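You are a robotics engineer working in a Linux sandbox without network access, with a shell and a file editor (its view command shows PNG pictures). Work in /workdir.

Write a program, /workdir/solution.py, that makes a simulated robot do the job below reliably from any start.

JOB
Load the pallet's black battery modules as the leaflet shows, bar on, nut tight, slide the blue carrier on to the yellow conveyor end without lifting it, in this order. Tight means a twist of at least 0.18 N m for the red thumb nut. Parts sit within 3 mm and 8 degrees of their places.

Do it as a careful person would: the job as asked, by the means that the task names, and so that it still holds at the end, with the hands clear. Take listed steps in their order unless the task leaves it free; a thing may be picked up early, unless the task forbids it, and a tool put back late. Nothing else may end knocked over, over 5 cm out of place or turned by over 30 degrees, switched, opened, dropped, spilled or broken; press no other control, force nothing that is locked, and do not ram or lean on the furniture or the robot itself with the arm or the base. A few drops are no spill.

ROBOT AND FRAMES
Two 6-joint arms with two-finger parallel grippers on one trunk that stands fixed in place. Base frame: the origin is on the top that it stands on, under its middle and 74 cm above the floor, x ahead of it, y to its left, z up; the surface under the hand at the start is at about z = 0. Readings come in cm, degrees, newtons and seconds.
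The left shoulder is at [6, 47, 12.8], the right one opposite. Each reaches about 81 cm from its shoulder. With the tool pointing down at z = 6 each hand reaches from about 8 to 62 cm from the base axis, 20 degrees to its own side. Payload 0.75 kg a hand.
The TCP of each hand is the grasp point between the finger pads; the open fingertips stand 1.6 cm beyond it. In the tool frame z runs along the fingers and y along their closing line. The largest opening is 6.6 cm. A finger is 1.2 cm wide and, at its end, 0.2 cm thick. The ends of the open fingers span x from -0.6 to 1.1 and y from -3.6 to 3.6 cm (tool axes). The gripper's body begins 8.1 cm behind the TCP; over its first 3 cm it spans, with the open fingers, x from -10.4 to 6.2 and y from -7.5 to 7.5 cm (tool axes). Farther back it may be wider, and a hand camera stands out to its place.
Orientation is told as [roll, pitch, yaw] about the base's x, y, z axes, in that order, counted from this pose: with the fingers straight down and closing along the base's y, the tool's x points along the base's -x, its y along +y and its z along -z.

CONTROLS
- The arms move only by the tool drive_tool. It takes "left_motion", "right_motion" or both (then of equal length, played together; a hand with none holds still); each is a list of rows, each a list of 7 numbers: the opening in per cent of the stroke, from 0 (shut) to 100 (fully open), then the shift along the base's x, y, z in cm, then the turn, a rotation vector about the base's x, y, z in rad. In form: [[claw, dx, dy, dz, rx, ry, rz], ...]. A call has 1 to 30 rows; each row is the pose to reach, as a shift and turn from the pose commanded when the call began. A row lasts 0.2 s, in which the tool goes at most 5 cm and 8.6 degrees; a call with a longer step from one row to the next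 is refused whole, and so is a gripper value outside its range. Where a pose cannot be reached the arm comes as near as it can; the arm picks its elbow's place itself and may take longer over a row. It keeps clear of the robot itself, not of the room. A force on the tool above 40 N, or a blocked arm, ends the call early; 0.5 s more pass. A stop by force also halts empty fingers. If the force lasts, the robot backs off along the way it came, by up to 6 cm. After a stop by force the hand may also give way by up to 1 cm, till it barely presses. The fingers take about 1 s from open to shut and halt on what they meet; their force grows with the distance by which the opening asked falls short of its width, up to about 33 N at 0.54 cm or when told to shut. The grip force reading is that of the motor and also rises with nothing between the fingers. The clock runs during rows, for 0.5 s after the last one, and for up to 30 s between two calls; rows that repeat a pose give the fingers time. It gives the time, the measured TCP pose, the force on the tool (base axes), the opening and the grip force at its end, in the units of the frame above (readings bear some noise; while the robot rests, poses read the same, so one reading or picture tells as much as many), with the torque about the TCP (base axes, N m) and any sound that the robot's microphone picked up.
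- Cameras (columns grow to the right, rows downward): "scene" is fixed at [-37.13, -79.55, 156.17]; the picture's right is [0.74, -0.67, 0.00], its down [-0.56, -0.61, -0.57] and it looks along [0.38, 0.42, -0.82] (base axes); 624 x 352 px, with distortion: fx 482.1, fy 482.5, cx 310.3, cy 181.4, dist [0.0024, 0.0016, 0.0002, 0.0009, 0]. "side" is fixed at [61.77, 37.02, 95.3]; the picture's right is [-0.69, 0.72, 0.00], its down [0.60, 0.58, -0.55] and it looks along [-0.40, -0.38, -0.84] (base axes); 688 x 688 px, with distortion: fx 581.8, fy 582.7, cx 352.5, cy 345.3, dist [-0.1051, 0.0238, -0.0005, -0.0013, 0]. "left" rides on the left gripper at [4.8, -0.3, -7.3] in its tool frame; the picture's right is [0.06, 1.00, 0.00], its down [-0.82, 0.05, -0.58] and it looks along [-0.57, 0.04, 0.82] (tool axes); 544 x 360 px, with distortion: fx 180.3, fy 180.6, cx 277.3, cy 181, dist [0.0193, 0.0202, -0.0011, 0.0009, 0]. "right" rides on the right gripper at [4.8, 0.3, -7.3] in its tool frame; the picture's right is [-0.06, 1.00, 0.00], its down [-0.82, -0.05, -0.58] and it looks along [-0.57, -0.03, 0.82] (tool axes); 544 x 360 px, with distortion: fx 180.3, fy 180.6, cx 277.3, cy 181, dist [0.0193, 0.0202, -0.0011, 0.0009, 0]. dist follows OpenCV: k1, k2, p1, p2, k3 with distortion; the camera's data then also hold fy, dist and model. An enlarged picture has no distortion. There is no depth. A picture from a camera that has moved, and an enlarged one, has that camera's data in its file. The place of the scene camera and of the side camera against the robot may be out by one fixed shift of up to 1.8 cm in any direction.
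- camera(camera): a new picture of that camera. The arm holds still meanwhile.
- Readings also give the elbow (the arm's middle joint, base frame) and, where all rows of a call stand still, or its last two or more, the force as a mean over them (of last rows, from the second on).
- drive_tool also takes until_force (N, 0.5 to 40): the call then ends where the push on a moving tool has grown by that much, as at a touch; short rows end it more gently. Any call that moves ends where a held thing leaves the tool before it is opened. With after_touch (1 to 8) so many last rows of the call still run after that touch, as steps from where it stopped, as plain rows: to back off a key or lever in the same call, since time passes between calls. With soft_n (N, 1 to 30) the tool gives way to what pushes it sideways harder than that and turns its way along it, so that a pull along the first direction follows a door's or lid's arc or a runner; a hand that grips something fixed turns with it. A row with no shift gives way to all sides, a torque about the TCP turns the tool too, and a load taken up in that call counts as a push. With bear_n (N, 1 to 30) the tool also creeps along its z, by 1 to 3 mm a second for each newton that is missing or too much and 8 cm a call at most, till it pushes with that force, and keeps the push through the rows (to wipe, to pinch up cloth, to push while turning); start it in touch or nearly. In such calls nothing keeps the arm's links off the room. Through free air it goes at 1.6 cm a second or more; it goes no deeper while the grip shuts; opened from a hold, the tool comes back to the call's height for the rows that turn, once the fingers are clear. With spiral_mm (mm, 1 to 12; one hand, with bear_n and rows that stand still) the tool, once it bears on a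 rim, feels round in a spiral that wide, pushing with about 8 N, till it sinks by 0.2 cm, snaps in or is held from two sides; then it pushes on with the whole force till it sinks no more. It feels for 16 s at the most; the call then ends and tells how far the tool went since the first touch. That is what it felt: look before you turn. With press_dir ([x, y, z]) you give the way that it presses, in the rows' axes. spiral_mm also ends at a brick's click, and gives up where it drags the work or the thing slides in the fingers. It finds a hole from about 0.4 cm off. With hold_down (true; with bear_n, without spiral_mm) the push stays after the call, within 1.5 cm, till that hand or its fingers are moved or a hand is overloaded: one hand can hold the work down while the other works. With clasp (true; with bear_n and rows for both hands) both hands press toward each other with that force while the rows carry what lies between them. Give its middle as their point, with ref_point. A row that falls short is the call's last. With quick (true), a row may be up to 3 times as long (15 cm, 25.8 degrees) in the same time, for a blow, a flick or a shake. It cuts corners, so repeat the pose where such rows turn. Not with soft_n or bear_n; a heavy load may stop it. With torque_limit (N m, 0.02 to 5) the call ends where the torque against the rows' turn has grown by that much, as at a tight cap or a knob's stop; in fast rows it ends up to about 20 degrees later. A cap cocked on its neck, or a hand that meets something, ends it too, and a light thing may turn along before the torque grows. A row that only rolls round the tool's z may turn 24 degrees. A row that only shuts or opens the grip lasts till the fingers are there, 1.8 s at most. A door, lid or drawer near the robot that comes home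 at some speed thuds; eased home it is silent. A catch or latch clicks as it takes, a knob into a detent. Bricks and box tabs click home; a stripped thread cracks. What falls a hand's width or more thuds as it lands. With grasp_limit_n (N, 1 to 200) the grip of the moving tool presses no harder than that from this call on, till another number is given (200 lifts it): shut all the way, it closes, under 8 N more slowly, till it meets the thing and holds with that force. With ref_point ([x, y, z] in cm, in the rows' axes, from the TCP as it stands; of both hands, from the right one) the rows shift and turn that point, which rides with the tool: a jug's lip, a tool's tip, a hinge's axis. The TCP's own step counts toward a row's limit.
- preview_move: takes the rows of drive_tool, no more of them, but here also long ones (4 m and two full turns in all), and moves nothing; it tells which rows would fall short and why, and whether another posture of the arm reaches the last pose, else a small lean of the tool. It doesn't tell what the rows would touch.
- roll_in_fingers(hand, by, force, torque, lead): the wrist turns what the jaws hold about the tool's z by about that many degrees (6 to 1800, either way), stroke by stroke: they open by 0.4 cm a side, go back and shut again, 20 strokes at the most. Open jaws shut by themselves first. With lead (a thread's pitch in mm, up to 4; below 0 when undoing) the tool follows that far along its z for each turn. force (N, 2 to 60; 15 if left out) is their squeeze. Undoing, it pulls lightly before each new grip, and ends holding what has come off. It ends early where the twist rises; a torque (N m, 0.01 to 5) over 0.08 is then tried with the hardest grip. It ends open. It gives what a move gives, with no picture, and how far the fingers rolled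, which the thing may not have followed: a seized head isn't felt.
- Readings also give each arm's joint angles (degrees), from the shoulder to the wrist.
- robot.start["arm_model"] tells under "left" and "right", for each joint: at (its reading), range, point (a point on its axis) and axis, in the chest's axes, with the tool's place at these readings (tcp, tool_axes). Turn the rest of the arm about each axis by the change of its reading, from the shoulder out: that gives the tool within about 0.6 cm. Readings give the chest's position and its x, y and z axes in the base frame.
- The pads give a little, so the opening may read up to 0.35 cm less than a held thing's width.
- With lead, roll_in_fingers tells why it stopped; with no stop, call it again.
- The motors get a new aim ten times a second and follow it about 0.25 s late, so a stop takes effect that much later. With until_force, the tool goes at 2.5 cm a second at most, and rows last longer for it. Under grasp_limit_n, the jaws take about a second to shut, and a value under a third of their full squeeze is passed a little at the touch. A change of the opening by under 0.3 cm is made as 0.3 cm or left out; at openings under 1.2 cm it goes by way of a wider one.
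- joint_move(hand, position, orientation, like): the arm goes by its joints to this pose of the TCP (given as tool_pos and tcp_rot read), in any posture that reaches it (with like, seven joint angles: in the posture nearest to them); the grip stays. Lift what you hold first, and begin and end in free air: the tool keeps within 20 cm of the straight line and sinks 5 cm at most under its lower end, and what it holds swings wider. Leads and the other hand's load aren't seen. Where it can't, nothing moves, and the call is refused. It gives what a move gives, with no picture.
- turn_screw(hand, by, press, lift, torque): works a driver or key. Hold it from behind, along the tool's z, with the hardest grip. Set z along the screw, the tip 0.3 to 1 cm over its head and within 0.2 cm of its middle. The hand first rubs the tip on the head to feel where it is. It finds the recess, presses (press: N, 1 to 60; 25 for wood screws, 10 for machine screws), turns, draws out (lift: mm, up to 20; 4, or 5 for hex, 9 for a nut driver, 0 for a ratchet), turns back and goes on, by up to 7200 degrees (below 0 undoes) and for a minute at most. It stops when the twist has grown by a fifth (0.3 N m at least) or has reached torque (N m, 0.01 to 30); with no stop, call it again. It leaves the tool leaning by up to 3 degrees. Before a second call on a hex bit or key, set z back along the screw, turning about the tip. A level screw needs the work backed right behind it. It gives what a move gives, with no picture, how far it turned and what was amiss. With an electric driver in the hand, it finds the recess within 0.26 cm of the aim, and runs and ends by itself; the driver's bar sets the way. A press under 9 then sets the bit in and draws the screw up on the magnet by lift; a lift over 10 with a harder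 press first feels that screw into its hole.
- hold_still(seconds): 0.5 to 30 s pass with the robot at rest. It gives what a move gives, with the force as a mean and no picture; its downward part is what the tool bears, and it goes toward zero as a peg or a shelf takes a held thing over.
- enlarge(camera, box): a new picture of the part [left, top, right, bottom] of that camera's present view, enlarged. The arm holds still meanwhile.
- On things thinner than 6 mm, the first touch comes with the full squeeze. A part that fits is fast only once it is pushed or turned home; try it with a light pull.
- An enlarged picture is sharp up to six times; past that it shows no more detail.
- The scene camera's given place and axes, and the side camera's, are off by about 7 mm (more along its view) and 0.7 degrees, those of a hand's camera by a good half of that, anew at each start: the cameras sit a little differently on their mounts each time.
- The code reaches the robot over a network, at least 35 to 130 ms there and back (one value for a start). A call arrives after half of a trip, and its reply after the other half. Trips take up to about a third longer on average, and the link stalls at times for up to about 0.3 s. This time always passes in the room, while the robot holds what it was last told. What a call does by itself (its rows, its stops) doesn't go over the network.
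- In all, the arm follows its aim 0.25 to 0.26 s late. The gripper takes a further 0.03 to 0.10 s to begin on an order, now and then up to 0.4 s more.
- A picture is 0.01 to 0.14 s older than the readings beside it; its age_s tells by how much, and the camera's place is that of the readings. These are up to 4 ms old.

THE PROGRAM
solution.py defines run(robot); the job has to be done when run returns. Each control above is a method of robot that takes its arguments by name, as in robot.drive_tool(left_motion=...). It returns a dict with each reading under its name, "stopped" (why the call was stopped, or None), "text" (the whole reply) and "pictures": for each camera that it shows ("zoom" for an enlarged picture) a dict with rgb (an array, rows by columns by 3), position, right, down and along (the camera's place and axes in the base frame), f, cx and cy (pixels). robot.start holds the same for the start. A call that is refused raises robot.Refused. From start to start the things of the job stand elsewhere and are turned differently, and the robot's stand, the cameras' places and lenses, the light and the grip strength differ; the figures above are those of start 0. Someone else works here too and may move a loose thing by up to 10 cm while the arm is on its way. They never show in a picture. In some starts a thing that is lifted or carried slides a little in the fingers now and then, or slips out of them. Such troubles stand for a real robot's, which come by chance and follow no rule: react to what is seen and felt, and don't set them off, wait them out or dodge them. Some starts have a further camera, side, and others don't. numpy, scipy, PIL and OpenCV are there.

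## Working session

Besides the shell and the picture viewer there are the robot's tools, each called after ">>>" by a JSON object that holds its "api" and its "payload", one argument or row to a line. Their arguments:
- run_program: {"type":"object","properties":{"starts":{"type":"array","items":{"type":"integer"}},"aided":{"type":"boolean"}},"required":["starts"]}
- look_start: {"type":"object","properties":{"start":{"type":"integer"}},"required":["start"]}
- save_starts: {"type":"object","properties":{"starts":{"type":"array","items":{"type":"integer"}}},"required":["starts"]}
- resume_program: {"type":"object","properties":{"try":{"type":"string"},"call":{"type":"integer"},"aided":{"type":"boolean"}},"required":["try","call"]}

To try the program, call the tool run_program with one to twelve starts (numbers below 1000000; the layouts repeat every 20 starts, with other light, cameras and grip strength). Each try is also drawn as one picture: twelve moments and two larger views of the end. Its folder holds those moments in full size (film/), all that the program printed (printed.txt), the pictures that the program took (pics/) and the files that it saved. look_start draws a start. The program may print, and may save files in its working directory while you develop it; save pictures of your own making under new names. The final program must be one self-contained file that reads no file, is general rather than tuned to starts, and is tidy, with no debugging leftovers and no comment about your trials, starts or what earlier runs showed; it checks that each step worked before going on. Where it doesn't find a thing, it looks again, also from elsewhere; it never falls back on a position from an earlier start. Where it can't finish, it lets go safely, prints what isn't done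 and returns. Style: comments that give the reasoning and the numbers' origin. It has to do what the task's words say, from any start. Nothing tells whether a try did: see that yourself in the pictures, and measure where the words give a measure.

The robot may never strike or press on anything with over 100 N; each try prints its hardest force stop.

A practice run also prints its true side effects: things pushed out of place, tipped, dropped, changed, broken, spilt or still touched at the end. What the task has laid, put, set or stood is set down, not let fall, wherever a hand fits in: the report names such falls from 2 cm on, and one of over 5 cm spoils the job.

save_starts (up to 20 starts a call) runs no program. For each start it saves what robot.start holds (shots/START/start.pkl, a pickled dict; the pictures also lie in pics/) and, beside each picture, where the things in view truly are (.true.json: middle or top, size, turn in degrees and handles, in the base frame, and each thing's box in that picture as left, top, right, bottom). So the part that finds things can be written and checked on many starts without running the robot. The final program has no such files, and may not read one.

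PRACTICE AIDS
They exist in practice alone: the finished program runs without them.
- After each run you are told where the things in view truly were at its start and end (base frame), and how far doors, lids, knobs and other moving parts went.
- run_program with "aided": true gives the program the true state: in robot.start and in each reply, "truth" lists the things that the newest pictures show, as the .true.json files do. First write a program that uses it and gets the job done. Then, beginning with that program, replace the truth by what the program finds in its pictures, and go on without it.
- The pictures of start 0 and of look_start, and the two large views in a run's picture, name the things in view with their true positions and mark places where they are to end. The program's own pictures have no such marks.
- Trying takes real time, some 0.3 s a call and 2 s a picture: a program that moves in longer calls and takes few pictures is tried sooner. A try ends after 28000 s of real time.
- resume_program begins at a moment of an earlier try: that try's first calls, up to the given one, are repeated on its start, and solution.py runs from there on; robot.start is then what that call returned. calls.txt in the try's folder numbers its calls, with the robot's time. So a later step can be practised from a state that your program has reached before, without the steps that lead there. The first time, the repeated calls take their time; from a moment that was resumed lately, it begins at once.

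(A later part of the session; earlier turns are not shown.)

```bash
cd /workdir && cat src/e_cell.py src/f_job.py
```

```text
# ---------------------------------------------------------------------------------------------
# The work cell: what stands where, and how the hands get about in it

class Cell:
    FREE_Z = RIM_Z + STUD_TOP + TIP_Z + 2.0     # at this height an empty hand clears everything
    # Places from which a hand looks at the carrier to calibrate itself: cm back toward the
    # shoulder, cm aside, height, lean, roll and twist. They differ in every joint.
    STANCES = [(6, 0, 29, 12, 0, 0), (2, 6, 22, 4, -10, 40), (20, 0, 23, 28, 0, 0),
               (3, -6, 23, 16, 12, -25), (0, 0, 22, 0, 0, 10), (10, 5, 27, 20, -12, 25),
               (8, -4, 25, 10, 6, -10)]

    def __init__(self, robot):
        self.robot = robot
        self.arms = self.left, self.right = Arm(robot, "left"), Arm(robot, "right")
        self.carrier = None
        self.module, self.bar, self.nut = Module(), Bar(), Nut()
        self.loaded = []        # numbers of the filled pockets

    def seat(self, pocket, carrier=None):
        return (self.carrier if carrier is None else carrier) @ frame(place=(*POCKETS[pocket], SEAT_Z))

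    def cylinders(self):
        """All that stands up from the bench, as (pose of the top, radius, length)."""
        modules = self.module.loose + [self.seat(pocket) for pocket in self.loaded]
        post = (raised(self.carrier, STUD_TOP), POST_R, STUD_TOP + POCKET_DEPTH)
        return [post] + [(module, MODULE_R, MODULE_H) for module in modules]

    def pillars(self, but):
        """What a hand has to keep clear of, as (x, y, radius, top), but for the thing at a pose."""
        rails = [(*at(self.carrier, (x, y, 0))[:2], 1.0, RAIL_Z)
                 for x in (1 - RAIL_X, RAIL_X - 1) for y in np.arange(-48, 16, 1.5)]
        return np.array(rails + [(0, 0, MAST_R, 10)] + [
            (*top[:2, 3], radius, top[2, 3]) for top, radius, _ in self.cylinders() if apart(top, but) > 1.5])

    def park(self, arm):
        """Fold an arm up in front of its own shoulder, out of the other's way."""
        home = frame(DOWN, arm.points[1] * [1, 1, 0] + (19, -6 * arm.sign, 27))
        if apart(arm.pose, home) > 3:
            self.travel(arm, home, self.FREE_Z)

    def travel(self, arm, goal, height):
        """Straight up to the height, across, and straight down to the goal."""
        start = arm.pose
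        path = [raised(pose, height - pose[2, 3]) for pose in (start, goal) if pose[2, 3] < height - 0.3]
        return arm.move(*path, goal)

    def go(self, arm, goal, height=FREE_Z):
        self.park(self.right if arm is self.left else self.left)
        return self.travel(arm, goal, height)

    def stance(self, arm, point, back, aside, height, lean=0, roll=0, twist=0):
        """A pose from which the hand's camera faces a point, or None."""
        out = unit((point - arm.points[1]) * [1, 1, 0])
        place = point * [1, 1, 0] - back * out + aside * arm.sign * np.cross(out, UP) + height * UP
        yaw = np.degrees(np.arctan2(out[1], out[0])) - arm.sign * twist
        yaw = arm.sign * np.clip(arm.sign * yaw, -120, 45)
        axes = about_z(yaw) @ rot([np.radians(-roll * arm.sign), 0, 0]) @ tool_axes(0, lean)
        return arm.drawn_in(frame(axes, place))

    def overviews(self, arm, bearings):
        """Whole pictures of the bench: from high up by a hand, then by the fixed cameras."""
        for bearing in bearings:
            point = arm.points[1] + about_z(-arm.sign * bearing)[:, 0] * 32
            self.go(arm, self.stance(arm, point, 0, 0, 32, 15))
            yield arm.look()
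        self.park(arm)
        for name in ("side", "scene"):
            if name in self.robot.start["pictures"]:
                picture = self.robot.camera(camera=name)["pictures"][name]
                yield View(picture, told_pose(picture))

    def patches(self, arm, bearings, colour, height, least):
        """Poses of the patches of a colour that have at least that area, from view after view."""
        for view in self.overviews(arm, bearings):
            for area, outline in blobs(view, (35, 0, height), 70, colour)[:3]:
                pose = long_axis_pose(outline, height)
                if area > least and any(norm(pose[:2, 3] - a.points[1, :2]) < 62 for a in self.arms):
                    yield pose

    def sight_carrier(self, arm, guess, stance, reach):
        """Fit the carrier's rims as an uncalibrated arm sees them; None if they aren't there."""
        pose = self.stance(arm, guess[:3, 3], *stance)
        if pose is None or not self.go(arm, pose):
            return None
        view = arm.look(at(guess, rectangle(*PLATE, 0, (3, 5), 1)[:, :3]), margin=10 + 3 * reach)
        # Up to 6 degrees of error in the camera's aim make the carrier look 12 % nearer or farther.
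        starts = scan(view, guess, rim_edges(20), reach, 8, range(-9, 10, 3),
                      np.linspace(0.88, 1.12, 7), top=4)
        fit = best_of(track(view, start, spread(2, 2, 5, 5), rim_edges(40), widths=(6, 5, 4, 3, 3, 2, 2, 1.5))
                      for start in starts)
        if fit.share < 0.5 or fit.count < 180:
            return None
        return arm, arm.q, inv(view.pose) @ fit.pose, fit.weight

    def sight_fingers(self, arm):
        """The tool's pose in the camera's frame, from the fingertips; None if they don't show."""
        edges = finger_edges(arm.width)
        view = arm.look(at(arm.pose, edges[:, :3]), past_fingers=False)
        fit = track(view, arm.pose, spread(0.4, 0.4, 0.7, 0.7), edges,
                    widths=(30, 20, 12, 8, 5, 3, 2, 2))
        return inv(view.pose) @ fit.pose if fit.share > 0.6 else None

    def get_ready(self):
        """Find the carrier, and calibrate both arms on it."""
        for arm in self.arms:
            self.park(arm)
        for patch in self.patches(self.left, (65, 85, 40), is_blue, RIM_Z - 1, 60):
            guess = frame(place=(*patch[:2, 3], RIM_Z))     # the conveyor runs across the bench
            first = min(self.arms, key=lambda arm: norm(guess[:3, 3] - arm.points[1]))
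            sight = self.sight_carrier(first, guess, self.STANCES[0], 9)
            if sight:
                break
        else:
            raise Trouble("the carrier isn't to be seen")
        sights, fingers = [sight], {}
        self.carrier, _ = calibrate([first], sights, fingers, guess)
        for arm in sorted(self.arms, key=lambda arm: arm is not first):
            for stance in self.STANCES[arm is first:]:
                known = [sight for sight in sights if sight[0] is arm]
                if len(known) >= 5 and arm in fingers:
                    break
                sight = self.sight_carrier(arm, self.carrier, stance, 3 if known else 6)
                if sight:
                    sights.append(sight)
                    if arm not in fingers and (seen := self.sight_fingers(arm)) is not None:
                        fingers[arm] = seen
                    self.carrier, misfit = calibrate(self.arms, sights, fingers, self.carrier)
            if sum(sight[0] is arm for sight in sights) < 3:
                raise Trouble(f"the {arm.side} hand's camera doesn't make out the carrier")
        print(f"Calibrated on {len(sights)} pictures, with a misfit of {misfit:.1f} sigma.")

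    def see_carrier(self, view, hiding=()):
        """The carrier's pose as this view has it, or None. It may have rolled along the conveyor."""
        cov = spread(0.3, 0.15, 0.3, 0.5)
        edges = unhidden(view, self.carrier, rim_edges(60), self.cylinders() + list(hiding))
        edges = edges[view.shows(at(self.carrier, edges[:, :3]))]
        if len(edges) < 30:
            return None
        starts = [self.carrier] + scan(view, self.carrier, edges, 2.5, 12, top=2)
        fit = best_of(track(view, start, cov, edges, widths=(4, 3, 2, 2, 1.5)) for start in starts)
        if fit.share < 0.5 or fit.count < 25:
            return None
        self.carrier = frame(about_z(heading(fit.pose)), (*fit.pose[:2, 3], RIM_Z))
        return fit.pose


# ---------------------------------------------------------------------------------------------
# Finding, taking and carrying a part

class Handler(Cell):
    HOVER = 1.5             # a carried part waits this far above its place for the last look

    def note(self, part, view, middle, reach, top):
        """Bring the list of loose parts up to date with what a view shows round a point."""
        seen = []
        taken = [self.seat(pocket) for pocket in range(len(POCKETS))] if part is self.module else []
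        for pose in part.spot(view, frame(place=(*middle[:2], top)), reach, part.STANDING, part.turns, top=12):
            if all(apart(pose, other) > 3 for other in seen + taken):
                seen.append(levelled(pose))
        if part is self.module:
            part.loose = seen + [old for old in part.loose if all(apart(old, new) > 4 for new in seen)]
        elif seen:
            part.loose = seen[:1]
        return seen

    def hints(self, part):
        """(arm, point) where a whole picture suggests such a part."""
        if part is self.module:
            for tray in self.patches(self.left, (35, 0, 70), is_brown, 5, 80):
                yield self.left, [at(tray, (0, along, 0)) for along in (-6, 6)]
        elif part is self.nut:
            for patch in self.patches(self.right, (15, 50, -15), is_red, part.tops[0], 2.5):
                yield self.right, [patch[:3, 3]]
        else:
            plane = frame(place=(35, -20, part.tops[0]))
            for view in self.overviews(self.right, (30, 60, 0)):
                for pose in scan(view, plane, part.sketch(), 32, 4, part.turns, top=2):
                    yield self.right, [pose[:3, 3]]

    def survey(self, part):
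        """Look at the likely places from above, high enough to clear whatever stands there."""
        for arm, points in self.hints(part):
            for point in points:
                pose = self.stance(arm, point, 1, 0, 25 if part is self.module else 22, 6)
                if pose is not None and self.go(arm, pose):
                    reach = 14 if part is self.module else 6
                    view = arm.look(circle((*point[:2], part.tops[0]), reach - 2, 12, 1)[:, :3], margin=0)
                    for top in part.tops:
                        self.note(part, view, point, reach, top)
            if part.loose:
                return
        raise Trouble(f"no {part.name} is to be seen")

    def carry_height(self, part, source, target):
        """Height for a part's top at which it clears all that stands near its way."""
        way = np.linspace(source[:2, 3], target[:2, 3], 60)
        tops = [top for x, y, radius, top in self.pillars(source)
                if norm(way - (x, y), axis=1).min() < radius + part.radius + 1.5]
        if part is not self.module:     # the fingers' tips hang nearly as low as these flat parts
            tops.append(RIM_Z + STUD_TOP)
        return max(tops + [RIM_Z]) + 1.8 + part.height

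    def room(self, part, tool, pillars):
        near = pillars[norm(pillars[:, :2] - tool[:2, 3], axis=1) < 20]
        return clearance(at(tool, gripper_points(part.opening)), near) if len(near) else 9.0

    def plan(self, arm, part, source, target):
        """The grip with most room at both ends and the target's turn for it; None if out of reach."""
        pillars, height = self.pillars(source), self.carry_height(part, source, target)
        options = []
        for cost, grip in part.grips(source):
            for turned in (target @ frame(about_z(turn)) for turn in part.symmetry):
                ends = [source @ grip, turned @ grip]
                if all(arm.may_reach(end) for end in ends):
                    room = min(self.room(part, end, pillars) for end in ends)
                    twist = sum(abs(heading(end) + 40 * arm.sign) for end in ends)
                    if room > 0.2:
                        options.append((cost + 3 * max(0.9 - room, 0) + 0.002 * twist, grip, turned))
        for _, grip, turned in sorted(options, key=lambda option: option[0]):
            if all(arm.reaches(raised(end, up) @ grip) for end in (turned, source)
                   for up in (height - end[2, 3], 0)):
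                return grip, turned
        return None

    def bench_place(self, part):
        """A free spot that both arms reach, between the mast and the conveyor."""
        x = min((MAST_R + self.carrier[0, 3] - RAIL_X) / 2 + 2, 15)
        spots = [frame(place=(x, y, part.height)) for y in (-3, -5, -1, -7, 1, 3)]
        return max(spots, key=lambda spot: min([apart(spot, other) for other in self.module.loose] + [13]))

    def take(self, arm, part, source, grip):
        """Look at a part from just above and grasp it. Gives its pose in the tool frame, or None."""
        depth = -at(grip, (0, 0, TIP_Z))[2]
        arm.opening = part.opening
        self.go(arm, raised(source @ grip, depth + 2.2))
        view = arm.look(at(source, circle(UP * 0, 8 if part is self.module else 4, 12, 1)[:, :3]), margin=0)
        part.loose = [other for other in part.loose if other is not source]
        seen = self.note(part, view, source[:3, 3], 11 if part is self.module else 3, source[2, 3])
        seen = [pose for pose in seen if apart(source, pose) < 1.2]
        if not seen:
            return None         # it has been moved: plan anew
        found = min((seen[0] @ frame(about_z(turn)) for turn in part.symmetry),
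                    key=lambda pose: norm(gap(source, pose)[3:]))
        if part is self.nut:
            found = frame(source[:3, :3], found[:3, 3])
        tool = found @ grip
        if norm(gap(source, found)[3:]) > np.radians(8) or self.room(part, tool, self.pillars(found)) < 0.1:
            return None
        within = 0.2 if part is self.module else 0.07
        if arm.move(raised(tool, depth + 0.7), tool, speed=2.5) and arm.settle(tool, within=within):
            in_hand = inv(arm.pose) @ found
            arm.grip(part.width - SQUEEZE)
            if arm.holds(part.width):
                part.loose = [other for other in part.loose if other is not seen[0]]
                return in_hand
        arm.grip(part.opening)
        return None

    def see_held(self, arm, part, in_hand, points=np.zeros((0, 3))):
        """A picture of the held part and of these points, and the part's pose in it or None."""
        expected = arm.pose @ in_hand
        ring = circle(UP * 0, part.width / 2 + 0.3, 8, 1)[:, :3]
        view = arm.look(np.vstack([at(expected, ring), points]))
        turns = range(-12, 13, 3) if part is self.bar else (0,)
        seen = part.spot(view, expected, 1.5, part.HELD, turns, np.linspace(0.8, 1.1, 7))
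        return view, seen[0] if seen else None

    def carry(self, arm, part, in_hand, goal):
        """Carry the held part to a pose, over everything in between."""
        source = arm.pose @ in_hand
        height = self.carry_height(part, source, goal) + arm.pose[2, 3] - source[2, 3]
        self.go(arm, goal @ inv(in_hand), height)
        return arm.holds(part.width)

    def let_go(self, arm, part):
        arm.grip(part.opening)
        arm.move(raised(arm.pose, part.depths[0] + 1.5), speed=2.5)

    def set_down(self, arm, part, in_hand, spot):
        """Stand the held part on the bench; False if it was lost on the way."""
        if not self.carry(arm, part, in_hand, raised(spot, self.HOVER)):
            return False
        _, seen = self.see_held(arm, part, in_hand)
        in_hand = in_hand if seen is None else inv(arm.pose) @ seen
        arm.move(raised(spot, 0.7) @ inv(in_hand), raised(spot, -0.3) @ inv(in_hand), speed=1, pressing=True)
        if not arm.holds(part.width):
            return False
        self.let_go(arm, part)
        part.loose.append(spot)
        return True

    def fetch(self, part, target, fit):
        """Bring a part to its place and have fit(arm, in_hand, target) put it in.

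        One arm takes it all the way if it can; else it changes hands on the bench.
        """
        for _ in range(10):
            if not part.loose:
                self.survey(part)
            source = min(part.loose, key=lambda pose: (pose[2, 3] > part.height + 2, apart(pose, target)))
            by_target = sorted(self.arms, key=lambda arm: norm(target[:3, 3] - arm.points[1]))
            legs = [(arm, target) for arm in by_target] + [(by_target[1], self.bench_place(part)),
                                                           (by_target[0], self.bench_place(part))]
            for arm, goal in legs:
                if plan := self.plan(arm, part, source, goal):
                    break
            else:
                raise Trouble(f"a {part.name} stands where no hand can take it")
            in_hand = self.take(arm, part, source, plan[0])
            if in_hand is None:
                continue
            if goal is not target:
                self.set_down(arm, part, in_hand, plan[1])
            elif fit(arm, in_hand, plan[1]):
                return
        raise Trouble(f"the {part.name} couldn't be brought to its place")


# ---------------------------------------------------------------------------------------------
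# The job

class Job(Handler):
    def insert_module(self, arm, in_hand, seat):
        part, pocket = self.module, self.pocket
        if not self.carry(arm, part, in_hand, raised(seat, POCKET_DEPTH + self.HOVER)):
            return False
        for _ in range(3):
            view, seen = self.see_held(arm, part, in_hand, at(seat, circle(-UP * SEAT_Z, 7, 8, 1)[:, :3]))
            in_hand = in_hand if seen is None else inv(arm.pose) @ seen
            seat = self.seat(pocket, self.see_carrier(view, [(arm.pose @ in_hand, MODULE_R, MODULE_H)]))
            arm.settle(raised(seat, POCKET_DEPTH + 0.6) @ inv(in_hand), at(in_hand, -UP * MODULE_H), 0.12)
            arm.move(raised(seat, -0.35) @ inv(in_hand), speed=1.0, pressing=True)
            if not arm.holds(part.width):
                return False
            _, seen = self.see_held(arm, part, in_hand)
            if seen is not None and abs(seen[2, 3] - seat[2, 3]) < 0.5:
                self.let_go(arm, part)
                self.loaded.append(pocket)
                return True
            arm.move(raised(seat, POCKET_DEPTH + self.HOVER) @ inv(in_hand), speed=1.5)
        raise Trouble("a module won't go into its pocket")

    def load_modules(self):
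        for self.pocket in range(len(POCKETS)):
            self.fetch(self.module, self.seat(self.pocket), self.insert_module)

    def lay_bar(self, arm, in_hand, place):
        part = self.bar
        above = STUD_TOP - SEAT_Z + self.HOVER
        stud = at(self.carrier, UP * STUD_TOP)
        aside = frame(place=(-4.6, 2.5, above))
        if not self.carry(arm, part, in_hand, place @ aside):
            return False
        view, seen = self.see_held(arm, part, in_hand, stud + circle(UP * 0, 1.5, 8, 1)[:, :3])
        in_hand = in_hand if seen is None else inv(arm.pose) @ seen
        arm.look(stud + circle(UP * 0, 1.5, 8, 1)[:, :3])
        arm.move(raised(place, above) @ inv(in_hand), speed=2)
        arm.settle(raised(place, above - 0.9) @ inv(in_hand), in_hand[:3, 3], 0.07)
        arm.move(raised(place, 1.4) @ inv(in_hand), speed=0.8)
        self.see_held(arm, part, in_hand)
        arm.settle(raised(place, 1.4) @ inv(in_hand), in_hand[:3, 3], 0.07)
        arm.move(raised(place, -0.3) @ inv(in_hand), speed=0.8, pressing=True)
        _, seen = self.see_held(arm, part, in_hand)
        if seen is None or abs(seen[2, 3] - place[2, 3]) > 0.4:
            raise Trouble("the bar won't go on")
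        self.let_go(arm, part)
        arm.look(stud + circle(UP * 0, 3, 8, 1)[:, :3])
        return True

    def fit_bar(self):
        self.fetch(self.bar, raised(self.carrier, SEAT_Z + BAR_T), self.lay_bar)

    def start_nut(self, arm, in_hand, place):
        part = self.nut
        stud = at(self.carrier, UP * STUD_TOP)
        tool = raised(place, self.HOVER) @ inv(in_hand)
        if not self.carry(arm, part, in_hand, tool @ frame(place=(-2.2, 0, 0)) @ in_hand):
            return False
        view, seen = self.see_held(arm, part, in_hand, stud + circle(UP * 0, 2.8, 8, 1)[:, :3])
        in_hand = in_hand if seen is None else inv(arm.pose) @ seen
        arm.look(stud + circle(UP * 0, 1.0, 8, 1)[:, :3])
        arm.move(raised(place, 0.6) @ inv(in_hand), speed=1.5)
        arm.settle(raised(place, 0.4) @ inv(in_hand), in_hand[:3, 3], 0.05)
        self.see_held(arm, part, in_hand)
        arm.move(raised(place, -0.35) @ inv(in_hand), speed=0.4, pressing=True)
        self.see_held(arm, part, in_hand)
        for by in (360, 1800, 1800, 1800):
            arm.resume(self.robot.roll_in_fingers(hand=arm.side, by=by, force=15, torque=0.35, lead=THREAD_MM))
            self.see_held(arm, part, in_hand)
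            if arm.reply["stopped"]:
                break
        arm.opening = part.opening
        self.let_go(arm, part)
        return True

    def fit_nut(self):
        self.fetch(self.nut, raised(self.carrier, STUD_TOP + NUT_H), self.start_nut)

    def send_off(self):
        arm = self.right
        self.go(arm, self.stance(arm, at(self.carrier, (0, -36, 0)), 0, 0, 30, 8))
        arm.look()
        arm.look(at(self.carrier, circle((0, -38, -2), 14, 8, 1)[:, :3]))


def run(robot):
    job = Job(robot)
    steps = [("finding the carrier", job.get_ready), ("loading the modules", job.load_modules),
             ("putting the bar on", job.fit_bar), ("tightening the nut", job.fit_nut),
             ("sliding the carrier", job.send_off)]
    for number, (_, step) in enumerate(steps):
        try:
            step()
        except (Trouble, robot.Refused) as trouble:
            print(f"Stopped: {trouble}. Not done: {', '.join(name for name, _ in steps[number:])}.")
            break
    for arm in job.arms:
        job.park(arm)
```

```bash
cd /workdir && cat dev/shim.py dev/rp.py build.sh; ls runs runs/008_start31 runs/008_start26; echo; cat runs/008_start31/log.txt | cut -c1-220
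```

```text
# ======================= DEV SHIM =======================
import pickle, traceback, functools
np.set_printoptions(precision=2, suppress=True, linewidth=200)
LOG, CALLS, TRUTH, VIEWS = [], [], [], []
def say(*a): LOG.append(f"[{len(CALLS):3d}] " + " ".join(str(x) for x in a))
def P(p): return "None" if p is None else f"{p[:3,3]} h{heading(p):.1f} t{tilt(p):.1f}"
def true(name, near):
    c = [t for t in TRUTH if name in t["name"]]
    if not c: return ""
    t = min(c, key=lambda t: norm(np.array(t["centre"]) - near))
    return f"| err {near - np.array(t['centre'])} trueyaw {t['yaw']+90:.0f} tilt {t['tilt']}"
class Rec:
    def __init__(s, robot):
        s.r, s.start, s.Refused = robot, robot.start, robot.Refused
    def __getattr__(s, name):
        def call(**k):
            try: rep = getattr(s.r, name)(**k)
            except s.Refused as e:
                CALLS.append((name, k, str(e))); say("REFUSED", name, e); raise
            CALLS.append((name, k, dict(rep)))
            th = rep.get("truth")
            if th is not None and rep.get("pictures"): TRUTH[:] = th["things"] if isinstance(th, dict) else th
            if rep.get("stopped"): say("STOPPED", name, rep["stopped"])
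            txt = rep.get("text", "")
            for ln in txt.split("\n"):
                if name in ("roll_in_fingers",) and not ln.startswith(("left_", "right_", "chest", "truth", "t:")) or "sound" in ln.lower() or "heard" in ln.lower(): say("   text:", ln[:300])
            return rep
        return call
def wrap(cls, name, fmt):
    if not hasattr(cls, name): return
    f = getattr(cls, name)
    @functools.wraps(f)
    def g(s, *a, **k):
        FITS.clear()
        r = f(s, *a, **k)
        try:
            m = fmt(s, r, *a, **k)
            if m: say(name, m)
        except Exception as e: say(name, "fmt error", repr(e))
        return r
    setattr(cls, name, g)
FITS = []
_track = track
def track(view, expected, cov, edges, *a, **k):
    f = _track(view, expected, cov, edges, *a, **k); FITS.append(f); VIEWS.append((len(CALLS), view, f, edges)); return f
def FS(): return " ".join(f"{f.count}/{f.share:.2f}" for f in FITS[:8])
def mv(s, r, *w, **k):
    e = gap(w[-1], s.pose)
    return f"{s.side[0]} t={s.reply['t']:.0f} to {P(w[-1])} err {e[:3]} {np.degrees(norm(e[3:])):.1f}deg F{np.array(s.reply[s.side+'_ft_force'])} w{s.width}" + ("" if r else " NOT ARRIVED")
wrap(Arm, "move", mv)
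wrap(Arm, "grip", lambda s, r, o, **k: f"{s.side[0]} {o:.1f} -> {s.width} f{s.reply[s.side+'_finger_force']}")
wrap(Cell, "sight_carrier", lambda s, r, arm, *a: FS() + " " + (P(arm.pose @ arm.mount @ r[2]) if r else "None"))
wrap(Cell, "sight_fingers", lambda s, r, arm: FS() + (f" {gap(np.eye(4), arm.told_mount @ r)}" if r is not None else " None"))
wrap(Cell, "get_ready", lambda s, r: P(s.carrier) + true("carrier", s.carrier[:3,3] + (0,0,3.3)) + "".join(f"\n   {np.degrees(a.offset)} {gap(a.told_mount, a.mount)[:3]} {np.degrees(gap(a.told_mount, a.mount)[3:])}" for a in s.arms))
wrap(Cell, "see_carrier", lambda s, r, *a, **k: FS() + " " + P(r) + (true("carrier", r[:3,3] + (0,0,3.3)) if r is not None else ""))
NAMES = {"module": "module", "bar": "hold-down bar", "nut": "nut"}
def tr(part, m): return true(NAMES[part.name], at(m, (0, 0, -part.height / 2)))
wrap(Handler, "note", lambda s, r, part, *a, **k: part.name + " " + FS() + "".join("\n        " + P(m) + tr(part, m) for m in r))
def held(s, r, arm, part, ih, *a, **k):
    if r[1] is None: return part.name + " " + FS() + " None"
    g = gap(ih, inv(arm.pose) @ r[1])
    return part.name + " " + FS() + " " + P(r[1]) + f" inhand {(inv(arm.pose) @ r[1])[:3,3]} d{g[:3]} {np.degrees(g[3:]).round(1)}" + tr(part, r[1])
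wrap(Handler, "see_held", held)
wrap(Cell, "see_stud", lambda s, r, *a, **k: FS() + " " + P(r) + (true("carrier", at(r, (0,0,-6.1))) if r is not None else ""))
_run = run
def run(robot, save=True):
    try: _run(Rec(robot))
    except Exception: say(traceback.format_exc()); print(traceback.format_exc()[-900:])
    if save:
        open("log.txt", "w").write("\n".join(LOG) + "\n")
        pickle.dump((dict(robot.start), CALLS), open("calls.pkl", "wb"))
"""Replay a recorded run through the current code (with the shim). from rp import *"""
import pickle,sys,glob,types,cv2,numpy as np
sys.path.insert(0,'/workdir/dev')
from plot import grid
class End(BaseException): pass
def calls(run): return pickle.load(open(glob.glob(f'/workdir/runs/{run}*/calls.pkl')[0],'rb'))
def load(own=None):
    m=types.ModuleType('s')
    src=open(glob.glob(f'/workdir/runs/{own}*/solution.py')[0]).read() if own else open('/workdir/dev/sol.py').read()+open('/workdir/dev/shim.py').read()
    exec(compile(src,'sol','exec'),m.__dict__);return m
def replay(run,stop=10**9,own=False,m=None):
    start,C=calls(run);m=m or load(run if own else None)
    class Refused(Exception): pass
    class Fake:
        def __init__(s): s.start,s.Refused,s.k=start,Refused,0
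        def __getattr__(s,name):
            def call(**k):
                if s.k>=min(len(C),stop): raise End
                n,_,rep=C[s.k]
                if n!=name: print('diverged at',s.k,n,name); raise End
                s.k+=1
                if isinstance(rep,str): raise Refused(rep)
                return rep
            return call
    J=m.Job.__init__
    def init(s,*a): m.JOB=s;J(s,*a)
    m.Job.__init__=init
    try: m.run(Fake(),save=False)
    except End: pass
    return m
def pic(C,n):
    return np.asarray(list(C[n-1][2]['pictures'].values())[0]['rgb'])
def draw(m,v,pose,E,gamma=.7,col=(255,0,0),im=None):
    if im is None: im=(255*(v.rgb/255)**gamma*(0.7+0.3*v.free[...,None])).astype(np.uint8).copy()
    if pose is not None:
        for p in v.pix(m.at(pose,E[:,:3])): cv2.circle(im,(int(p[0]*16),int(p[1]*16)),10,col,-1,cv2.LINE_AA,4)
    return im
def show(m,ns,cols=3,gamma=.7,k=0):
    ims=[]
    for n in ns:
        V=[x for x in m.VIEWS if x[0]==n];im=None
        groups={}
        for _,v,f,E in V: groups.setdefault(round(float(np.abs(E[:,:2]).max())),[]).append((v,f,E))
        for g,col in zip(groups.values(),[(255,0,0),(0,255,0),(255,255,0),(255,0,255)]*3):
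            v,f,E=max(g,key=lambda x:x[1].count);im=draw(m,v,f.pose,E,gamma,col,im)
        cv2.putText(im,str(n),(5,20),0,.6,(255,255,0),2);ims.append(im)
    grid(ims,cols,rgb=True)
#!/bin/bash
# build.sh [shim]  -> solution.py
cd /workdir
cat src/[a-z]_*.py > dev/sol.py
if [ -n "$1" ]; then cat dev/sol.py "$@" > solution.py; else cp dev/sol.py solution.py; fi
python3 -m py_compile solution.py
runs:
002_start1
003_start9
004_start9
005_start3
005_start9
006_start29
007_start3
008_start26
008_start31

runs/008_start26:
calls.pkl
calls.txt
film
film.png
log.txt
pics
printed.txt
solution.py

runs/008_start31:
calls.pkl
calls.txt
film
film.png
log.txt
pics
printed.txt
solution.py

[  1] move l t=1 to [24.98 41.01 27.  ] h-0.0 t0.0 err [-0.05  0.04  0.22] 0.4deg F[ 2.8 -2.4  2.6] w6.61
[  2] move r t=3 to [ 24.98 -40.99  27.  ] h-0.0 t0.0 err [-0.19 -0.09  0.42] 0.4deg F[2.8 0.8 2.4] w6.61
[  3] move l t=6 to [19.5  18.01 32.  ] h-65.0 t15.0 err [0.07 0.05 0.02] 0.5deg F[-1.9  3.8 -2.9] w6.61
[  5] move l t=8 to [24.17  6.11 29.  ] h-66.0 t12.0 err [ 0.04 -0.08  0.06] 0.4deg F[-2.6  5.6 -3.9] w6.61
[  6] sight_carrier 478/0.80 381/0.61 373/0.84 235/0.46 [26.91  0.32  7.08] h2.2 t2.8
[  7] move l t=11 to [22.54 -1.16 22.  ] h-104.3 t10.8 err [-0.06  0.2   0.09] 0.7deg F[-2.7  7.  -3.7] w6.61
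[  8] sight_carrier 371/0.86 83/0.21 94/0.21 113/0.26 [28.38 -0.32  6.94] h2.1 t0.5
[  9] sight_fingers 79/0.94 [-0.42 -0.05 -0.25 -0.    0.    0.01]
[ 10] move l t=14 to [19.73 18.32 23.  ] h-64.4 t28.0 err [-0.07  0.07  0.46] 0.9deg F[ 1.9 -4.3  2.1] w6.61
[ 11] sight_carrier 416/0.65 140/0.22 112/0.18 131/0.20 [28.43  0.36  7.01] h0.8 t0.2
[ 12] move l t=16 to [32.49  5.57 23.  ] h-39.4 t19.9 err [-0.21 -0.08 -0.04] 0.4deg F[-3.6  4.5 -2.3] w6.61
[ 13] sight_carrier 431/0.91 85/0.19 103/0.24 119/0.25 [28.38  0.27  7.06] h0.6 t0.0
[ 14] move l t=19 to [28.39  0.27 22.  ] h-74.4 t0.0 err [ 0.03  0.02 -0.04] 0.8deg F[-3.7  9.9 -4. ] w6.61
[ 15] sight_carrier 462/0.90 130/0.26 93/0.18 116/0.23 [28.4   0.26  7.07] h0.5 t0.0
[ 16] move l t=22 to [24.98 41.01 27.  ] h-0.0 t0.0 err [-0.14  0.11  0.43] 1.1deg F[ 3.  -2.6  2.3] w6.61
[ 17] move r t=25 to [25.82 -5.17 29.  ] h64.6 t12.0 err [-0.07 -0.01  0.08] 0.2deg F[-1.8 -4.2 -2.3] w6.61
[ 18] sight_carrier 548/0.93 446/0.75 130/0.24 135/0.22 [27.64 -0.36  7.05] h3.0 t1.3
[ 19] sight_fingers 79/0.94 [ 0.29 -0.02 -0.08 -0.    0.   -0.  ]
[ 20] move r t=28 to [21.79  0.83 22.  ] h104.9 t10.8 err [-0.12  0.02  0.04] 0.5deg F[-1.  -5.1 -1.5] w6.61
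[ 21] sight_carrier 384/0.93 129/0.31 80/0.21 91/0.20 [27.93  0.18  6.98] h0.1 t0.1
[ 22] move r t=31 to [ 19.33 -18.22  23.  ] h65.1 t28.0 err [-0.15 -0.04  0.33] 0.7deg F[1.1 3.4 2.4] w6.61
[ 23] sight_carrier 523/0.82 138/0.22 123/0.19 122/0.19 [27.7  -0.13  7.17] h-0.2 t0.2
[ 24] move r t=34 to [31.8  -5.43 23.  ] h40.2 t19.9 err [-0.14 -0.33 -0.16] 0.2deg F[-2.7 -4.5 -2.1] w6.61
[ 25] sight_carrier 452/0.96 89/0.21 88/0.19 105/0.21 [27.66 -0.19  7.1 ] h-0.3 t0.3
[ 26] move r t=37 to [27.6  -0.21 22.  ] h75.2 t0.0 err [-0.12 -0.05 -0.11] 0.3deg F[-3.6 -7.5 -3.4] w6.61
[ 27] sight_carrier 476/0.96 123/0.27 125/0.24 93/0.18 [27.6  -0.18  7.08] h-0.4 t0.1
[ 27] get_ready [27.61 -0.19  7.05] h-0.4 t0.0| err [ 0.11  0.01 -0.05] trueyaw 0 tilt 0
   [ 1.01 -0.01 -0.01 -1.81 -1.39 -2.43] [0.44 0.02 0.28] [ 0.06 -0.19 -0.33]
   [-0.59 -0.13  0.13  0.86 -0.03  3.02] [-0.23  0.06  0.08] [0.09 0.17 0.06]
[ 28] move r t=40 to [ 24.98 -40.99  27.  ] h-0.0 t0.0 err [-0.19 -0.    0.3 ] 1.0deg F[3.2 0.7 2.3] w6.61
[ 29] move l t=43 to [32.19 28.66 32.  ] h-35.0 t15.0 err [0.04 0.13 0.02] 0.5deg F[-2.4  1.8 -3.7] w6.61
[ 31] move l t=44 to [34.29 26.99 25.  ] h-35.3 t6.0 err [ 0.05 -0.06  0.05] 0.1deg F[ 0.8 -0.4  2.9] w6.61
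[ 32] note module 72/1.00 72/1.00 72/1.00 72/1.00 22/0.41 22/0.41 37/0.66 26/0.46
        [37.01 32.61 12.96] h-45.0 t0.0| err [ 0.31 -0.09  0.36] trueyaw -44 tilt 0
        [35.91 25.9  12.91] h-12.0 t0.0| err [ 0.21 -0.    0.31] trueyaw -12 tilt 0
[ 32] note module 42/0.58 24/0.33 26/0.36 27/0.38 30/0.42 23/0.32 39/0.54 31/0.43
[ 33] move l t=46 to [35.97 38.54 25.  ] h-15.8 t6.0 err [-0.02 -0.08  0.18] 0.5deg F[ 4.3 -1.1  2.1] w6.61
[ 34] note module 72/1.00 72/1.00 72/1.00 72/1.00 72/1.00 70/0.97 72/1.00 72/1.00
        [35.98 25.84 12.78] h-12.0 t0.0| err [ 0.28 -0.06  0.18] trueyaw -12 tilt 0
        [37.08 32.62 12.83] h-44.0 t0.0| err [ 0.38 -0.08  0.23] trueyaw -44 tilt 0
        [38.3  39.21 13.02] h22.9 t0.0| err [ 0.3  -0.09  0.42] trueyaw 23 tilt 0
        [39.3  45.89 12.87] h-25.0 t0.0| err [ 0.4  -0.11  0.27] trueyaw -25 tilt 0
[ 34] note module 19/0.41 12/0.27 41/0.57 33/0.46 18/0.44 14/0.34 20/0.34 23/0.32
[ 35] move l t=49 to [36.19 25.62 16.48] h-48.0 t0.0 err [ 0.02 -0.18  0.26] 0.8deg F[0.  0.  2.9] w5.51
[ 36] note module 71/0.99 70/0.97 56/0.78 50/0.69 34/0.47 23/0.32 31/0.43 26/0.36
        [35.95 25.91 12.82] h-12.0 t0.0| err [0.25 0.01 0.22] trueyaw -12 tilt 0
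[ 37] move l t=51 to [36.16 25.69 11.82] h-48.0 t0.0 err [-0.1   0.08  0.04] 0.4deg F[ 0.9 -0.4  3. ] w5.51
[ 38] grip l 3.7 -> 4.46 f32.4
[ 39] move l t=57 to [14.19 -3.12  9.14] h-36.3 t0.2 err [-0.04  0.01  0.17] 0.4deg F[ 0.  -1.4  0.4] w4.46
[ 40] see_held module 52/0.75 50/0.72 16/0.22 [14.11 -2.94 10.33] h-0.0 t1.3 inhand [ 0.13  0.05 -1.06] d[-0.04  0.03 -0.09] [0.4 1.5 0. ]| err [0.01 0.16 0.23] trueyaw 0 tilt 0
[ 41] move l t=60 to [14.16 -3.12  7.25] h-36.3 t1.6 err [ 0.12 -0.21  0.52] 0.8deg F[ 1.3 -2.9 14.4] w4.45
[ 42] grip l 5.5 -> 5.45 f0.0
[ 43] move l t=62 to [14.22 -3.15 11.48] h-36.6 t2.1 err [-0.17  0.11 -0.38] 0.2deg F[-0.4  0.  -2.8] w5.45
[ 44] move l t=67 to [24.98 41.01 27.  ] h-0.0 t0.0 err [-0.23  0.21  0.33] 0.9deg F[ 0.5 -1.3 -2.8] w5.45
[ 45] move r t=70 to [14.28 -2.8  12.3 ] h42.0 t0.0 err [-0.33 -0.04  0.32] 0.5deg F[0.7 1.1 1.1] w5.51
[ 46] note module 70/0.97 69/0.96 20/0.87 18/0.78 15/0.50 14/0.39 15/0.45 13/0.39
        [14.31 -3.3   8.79] h-1.0 t0.0| err [ 0.11 -0.    0.19] trueyaw 0 tilt 0
[ 47] move r t=72 to [14.54 -3.1   7.79] h41.0 t0.0 err [ 0.18 -0.02 -0.08] 0.4deg F[-0.4  0.5  1.1] w5.51
[ 48] grip r 3.7 -> 4.5 f26.5
[ 49] STOPPED drive_tool stopped in row 5 (right hand): the held thing left the tool; the commanded pose is now the measured one
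[ 49] move r t=76 to [31.95 -9.93 16.07] h41.2 t0.0 err [-16.08   6.41   0.42] 0.7deg F[ 0.9  2.9 -0.6] w3.71 NOT ARRIVED
[ 50] move r t=80 to [ 24.98 -40.99  27.  ] h-0.0 t0.0 err [-0.22  0.03  0.19] 0.6deg F[ 1.4  0.  -2.2] w3.71
[ 51] move l t=83 to [37.16 32.33 16.53] h-74.0 t0.0 err [-0.02  0.24 -0.25] 0.8deg F[ 0.5 -0.4  1.9] w5.45
[ 52] note module 72/1.00 70/0.97 46/1.00 46/1.00 46/0.98 47/0.98 38/0.53 34/0.47
        [37.13 32.71 12.81] h-45.0 t0.0| err [0.43 0.01 0.21] trueyaw -44 tilt 0
        [38.44 39.27 12.71] h24.0 t0.0| err [ 0.44 -0.03  0.11] trueyaw 23 tilt 0
        [28.51 33.96 12.76] h-26.0 t0.0| err [0.41 0.06 0.16] trueyaw -26 tilt 0
[ 53] move l t=85 to [37.2  32.42 11.81] h-75.0 t0.0 err [-0.13 -0.19 -0.  ] 0.2deg F[ 0.5 -1.4  2.8] w5.45
[ 54] move l t=86 to [37.2  32.42 11.81] h-75.0 t0.0 err [-0.03 -0.02  0.01] 0.1deg F[-4.9  2.4 -1.3] w5.45
[ 55] grip l 3.7 -> 4.46 f27.0
[ 56] move l t=92 to [14.31 -3.19  9.11] h-30.1 t0.1 err [0.16 0.08 0.17] 0.2deg F[ 0.3 -0.6  9.9] w4.46
[ 57] see_held module 52/0.79 50/0.76 17/0.24 [14.28 -2.88 10.29] h-1.1 t1.8 inhand [ 0.24  0.04 -1.04] d[-0.07  0.01 -0.05] [1.1 1.3 1. ]| err [-0.05  0.1   0.19] trueyaw 1 tilt 0
[ 58] move l t=94 to [14.28 -3.15  7.27] h-29.0 t1.7 err [-0.05 -0.23  0.79] 1.0deg F[ 0.7  0.  14.5] w4.46
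[ 59] grip l 5.5 -> 5.45 f0.0
[ 60] move l t=97 to [14.2  -3.21 11.17] h-28.8 t1.6 err [-0.09  0.27 -0.75] 0.9deg F[ 0.2  1.7 -3.2] w5.45
[ 61] move l t=101 to [24.98 41.01 27.  ] h-0.0 t0.0 err [-0.24  0.05  0.03] 0.4deg F[ 0.8 -0.2 -1.8] w5.45
[ 62] move r t=105 to [14.28 -2.8  12.3 ] h42.0 t0.0 err [-0.18 -0.04 -0.39] 0.3deg F[0.2 1.9 2.7] w5.51
[ 63] note module 69/0.96 67/0.93 69/0.96 67/0.93 15/0.60 13/0.52 20/1.00 17/0.89
        [14.11 -9.55  8.66] h26.0 t0.0| err [0.11 0.05 0.06] trueyaw 26 tilt 0
        [14.22 -3.42  8.77] h3.0 t0.0| err [ 0.12 -0.02  0.17] trueyaw 3 tilt 0
[ 64] move r t=107 to [14.43 -3.2   7.77] h45.0 t0.0 err [ 0.29 -0.01  0.09] 0.3deg F[0.5 0.7 1.1] w5.51
[ 65] move r t=108 to [14.43 -3.2   7.77] h45.0 t0.0 err [-0.04  0.01  0.03] 0.3deg F[1.4 3.2 0.7] w5.51
[ 66] grip r 3.7 -> 4.52 f26.2
[ 67] move r t=113 to [31.73 -9.91 16.18] h41.7 t0.3 err [ 0.04 -0.06 -0.09] 0.1deg F[0.8 1.7 1.3] w4.52
[ 68] see_held module 53/0.84 45/0.74 25/0.35 [ 31.44 -10.07  17.15] h-1.3 t1.8 inhand [ 0.34  0.06 -1.05] d[ 0.06  0.11 -0.07] [0.4 1.9 1. ]| err [-0.15 -0.17  0.25] trueyaw 0 tilt 0
[ 68] see_carrier 266/0.97 266/0.97 40/0.15 [27.63 -0.23  7.1 ] h-0.3 t0.2| err [ 0.13 -0.03 -0.  ] trueyaw 0 tilt 0
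[ 69] move r t=114 to [31.9  -9.95 15.25] h42.7 t1.8 err [-0.03  0.01 -0.15] 0.5deg F[ 3.2  5.  -0.7] w4.52
[ 70] move r t=115 to [31.9  -9.95 12.73] h42.7 t1.8 err [0.02 0.09 0.51] 0.8deg F[-0.8  0.6 14.4] w4.52
[ 71] see_held module 49/0.68 52/0.72 11/0.18 [31.66 -9.93 14.22] h0.6 t1.6 inhand [ 0.23  0.08 -1.01] d[-0.11  0.01  0.04] [ 0.9  2.2 -1.1]| err [-0.09 -0.24  0.23] trueyaw 1 tilt 1
[ 72] grip r 5.5 -> 5.51 f0.1
[ 73] move r t=118 to [31.9  -9.93 16.81] h42.7 t2.1 err [ 0.02 -0.15 -0.33] 0.5deg F[ 0.2 -0.2 -2.9] w5.51
[ 74] move r t=123 to [14.06 -9.42 12.35] h110.0 t6.0 err [ 0.02  0.09 -0.17] 0.5deg F[0.2 0.8 1.6] w5.51
[ 75] note module 71/0.99 68/0.94 18/0.43 12/0.29 17/0.40 12/0.31 13/0.22 19/0.31
        [14.11 -9.57  8.75] h26.0 t0.0| err [0.11 0.03 0.15] trueyaw 26 tilt 0
[ 76] move r t=124 to [14.06 -9.44  7.78] h110.0 t6.0 err [ 0.16 -0.23 -0.1 ] 0.4deg F[0.7 0.1 1. ] w5.51
[ 77] move r t=125 to [14.06 -9.44  7.78] h110.0 t6.0 err [0.03 0.16 0.1 ] 0.3deg F[-0.8 -3.5  1. ] w5.51
[ 78] grip r 3.7 -> 4.48 f33.2
[ 79] move r t=131 to [31.72 -3.28 16.28] h83.9 t6.2 err [ 0.11  0.03 -0.4 ] 0.7deg F[ 4.8  6.2 -0.4] w4.48
[ 80] see_held module 13/0.25 21/0.38 None
[ 80] see_carrier 222/0.79 222/0.79 29/0.11 [27.65 -0.04  7.05] h-0.1 t0.1| err [ 0.15 -0.04 -0.05] trueyaw 0 tilt 0
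[ 81] move r t=132 to [31.76 -3.07 15.37] h84.1 t6.2 err [ 0.04 -0.11  0.06] 0.2deg F[ 3.2  5.6 -0.5] w4.48
[ 82] move r t=134 to [31.76 -3.07 15.37] h84.1 t6.2 err [-0.07  0.03  0.09] 0.4deg F[-3.  -4.6 -3.8] w4.48
[ 83] move r t=135 to [31.76 -3.07 12.85] h84.1 t6.2 err [-0.07  0.01  0.47] 0.7deg F[ 1.9  1.9 11. ] w4.48
[ 84] see_held module 29/0.50 26/0.45 9/0.17 None
[ 85] move r t=137 to [31.76 -3.07 16.27] h84.1 t6.2 err [ 0.08  0.   -0.27] 0.2deg F[-3.7 -5.5 -4.3] w4.48
[ 86] see_held module 17/0.30 13/0.20 None
[ 86] see_carrier 233/0.83 233/0.83 35/0.14 [27.66 -0.06  7.06] h-0.1 t0.1| err [ 0.16  0.04 -0.04] trueyaw 0 tilt 0
[ 87] move r t=138 to [31.78 -3.09 15.38] h84.1 t6.1 err [ 0.09 -0.07  0.05] 0.4deg F[3.5 5.4 0.4] w4.48
[ 88] move r t=139 to [31.78 -3.09 15.38] h84.1 t6.1 err [ 0.04 -0.09 -0.22] 0.4deg F[ 4.2  6.2 -0.8] w4.48
[ 89] move r t=140 to [31.78 -3.09 15.38] h84.1 t6.1 err [0.05 0.06 0.  ] 0.2deg F[ 0.9  2.5 -2.7] w4.48
[ 90] move r t=142 to [31.78 -3.09 12.86] h84.1 t6.1 err [-0.02 -0.    0.42] 0.6deg F[ 1.9  1.5 11.6] w4.48
[ 91] see_held module 28/0.48 24/0.41 None
[ 92] move r t=143 to [31.78 -3.09 16.28] h84.1 t6.1 err [ 0.03 -0.04 -0.04] 0.1deg F[-2.6 -5.3 -3.2] w4.48
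[ 93] see_held module 18/0.31 14/0.19 None
[ 93] see_carrier 223/0.82 223/0.82 36/0.15 [27.66 -0.07  7.07] h-0.1 t0.1| err [ 0.16 -0.07 -0.03] trueyaw 0 tilt 0
[ 94] move r t=144 to [31.78 -3.1  15.39] h84.1 t6.1 err [ 0.05 -0.25 -0.2 ] 0.5deg F[0.6 1.6 1.4] w4.48
[ 95] move r t=145 to [31.78 -3.1  15.39] h84.1 t6.1 err [ 0.09 -0.04 -0.2 ] 0.4deg F[-1.9 -3.1 -1.8] w4.48
[ 96] move r t=146 to [31.78 -3.1  15.39] h84.1 t6.1 err [-0.08  0.09 -0.11] 0.4deg F[-0.3 -1.1 -3.7] w4.48
[ 97] move r t=147 to [31.78 -3.1  15.39] h84.1 t6.1 err [-0.01  0.03 -0.19] 0.2deg F[ 4.   6.1 -0.4] w4.48
[ 98] move r t=149 to [31.78 -3.1  12.87] h84.1 t6.1 err [0.01 0.06 0.44] 0.5deg F[ 1.1  0.5 12.6] w4.48
[ 99] see_held module 31/0.53 25/0.43 7/0.13 None
[100] move r t=150 to [31.78 -3.1  16.29] h84.1 t6.1 err [0.19 0.04 0.17] 0.2deg F[-1.3 -2.  -4.3] w4.48
[101] move r t=154 to [ 24.98 -40.99  27.  ] h-0.0 t0.0 err [-0.03 -0.03  0.06] 0.7deg F[2.5 1.5 0.4] w4.48
```

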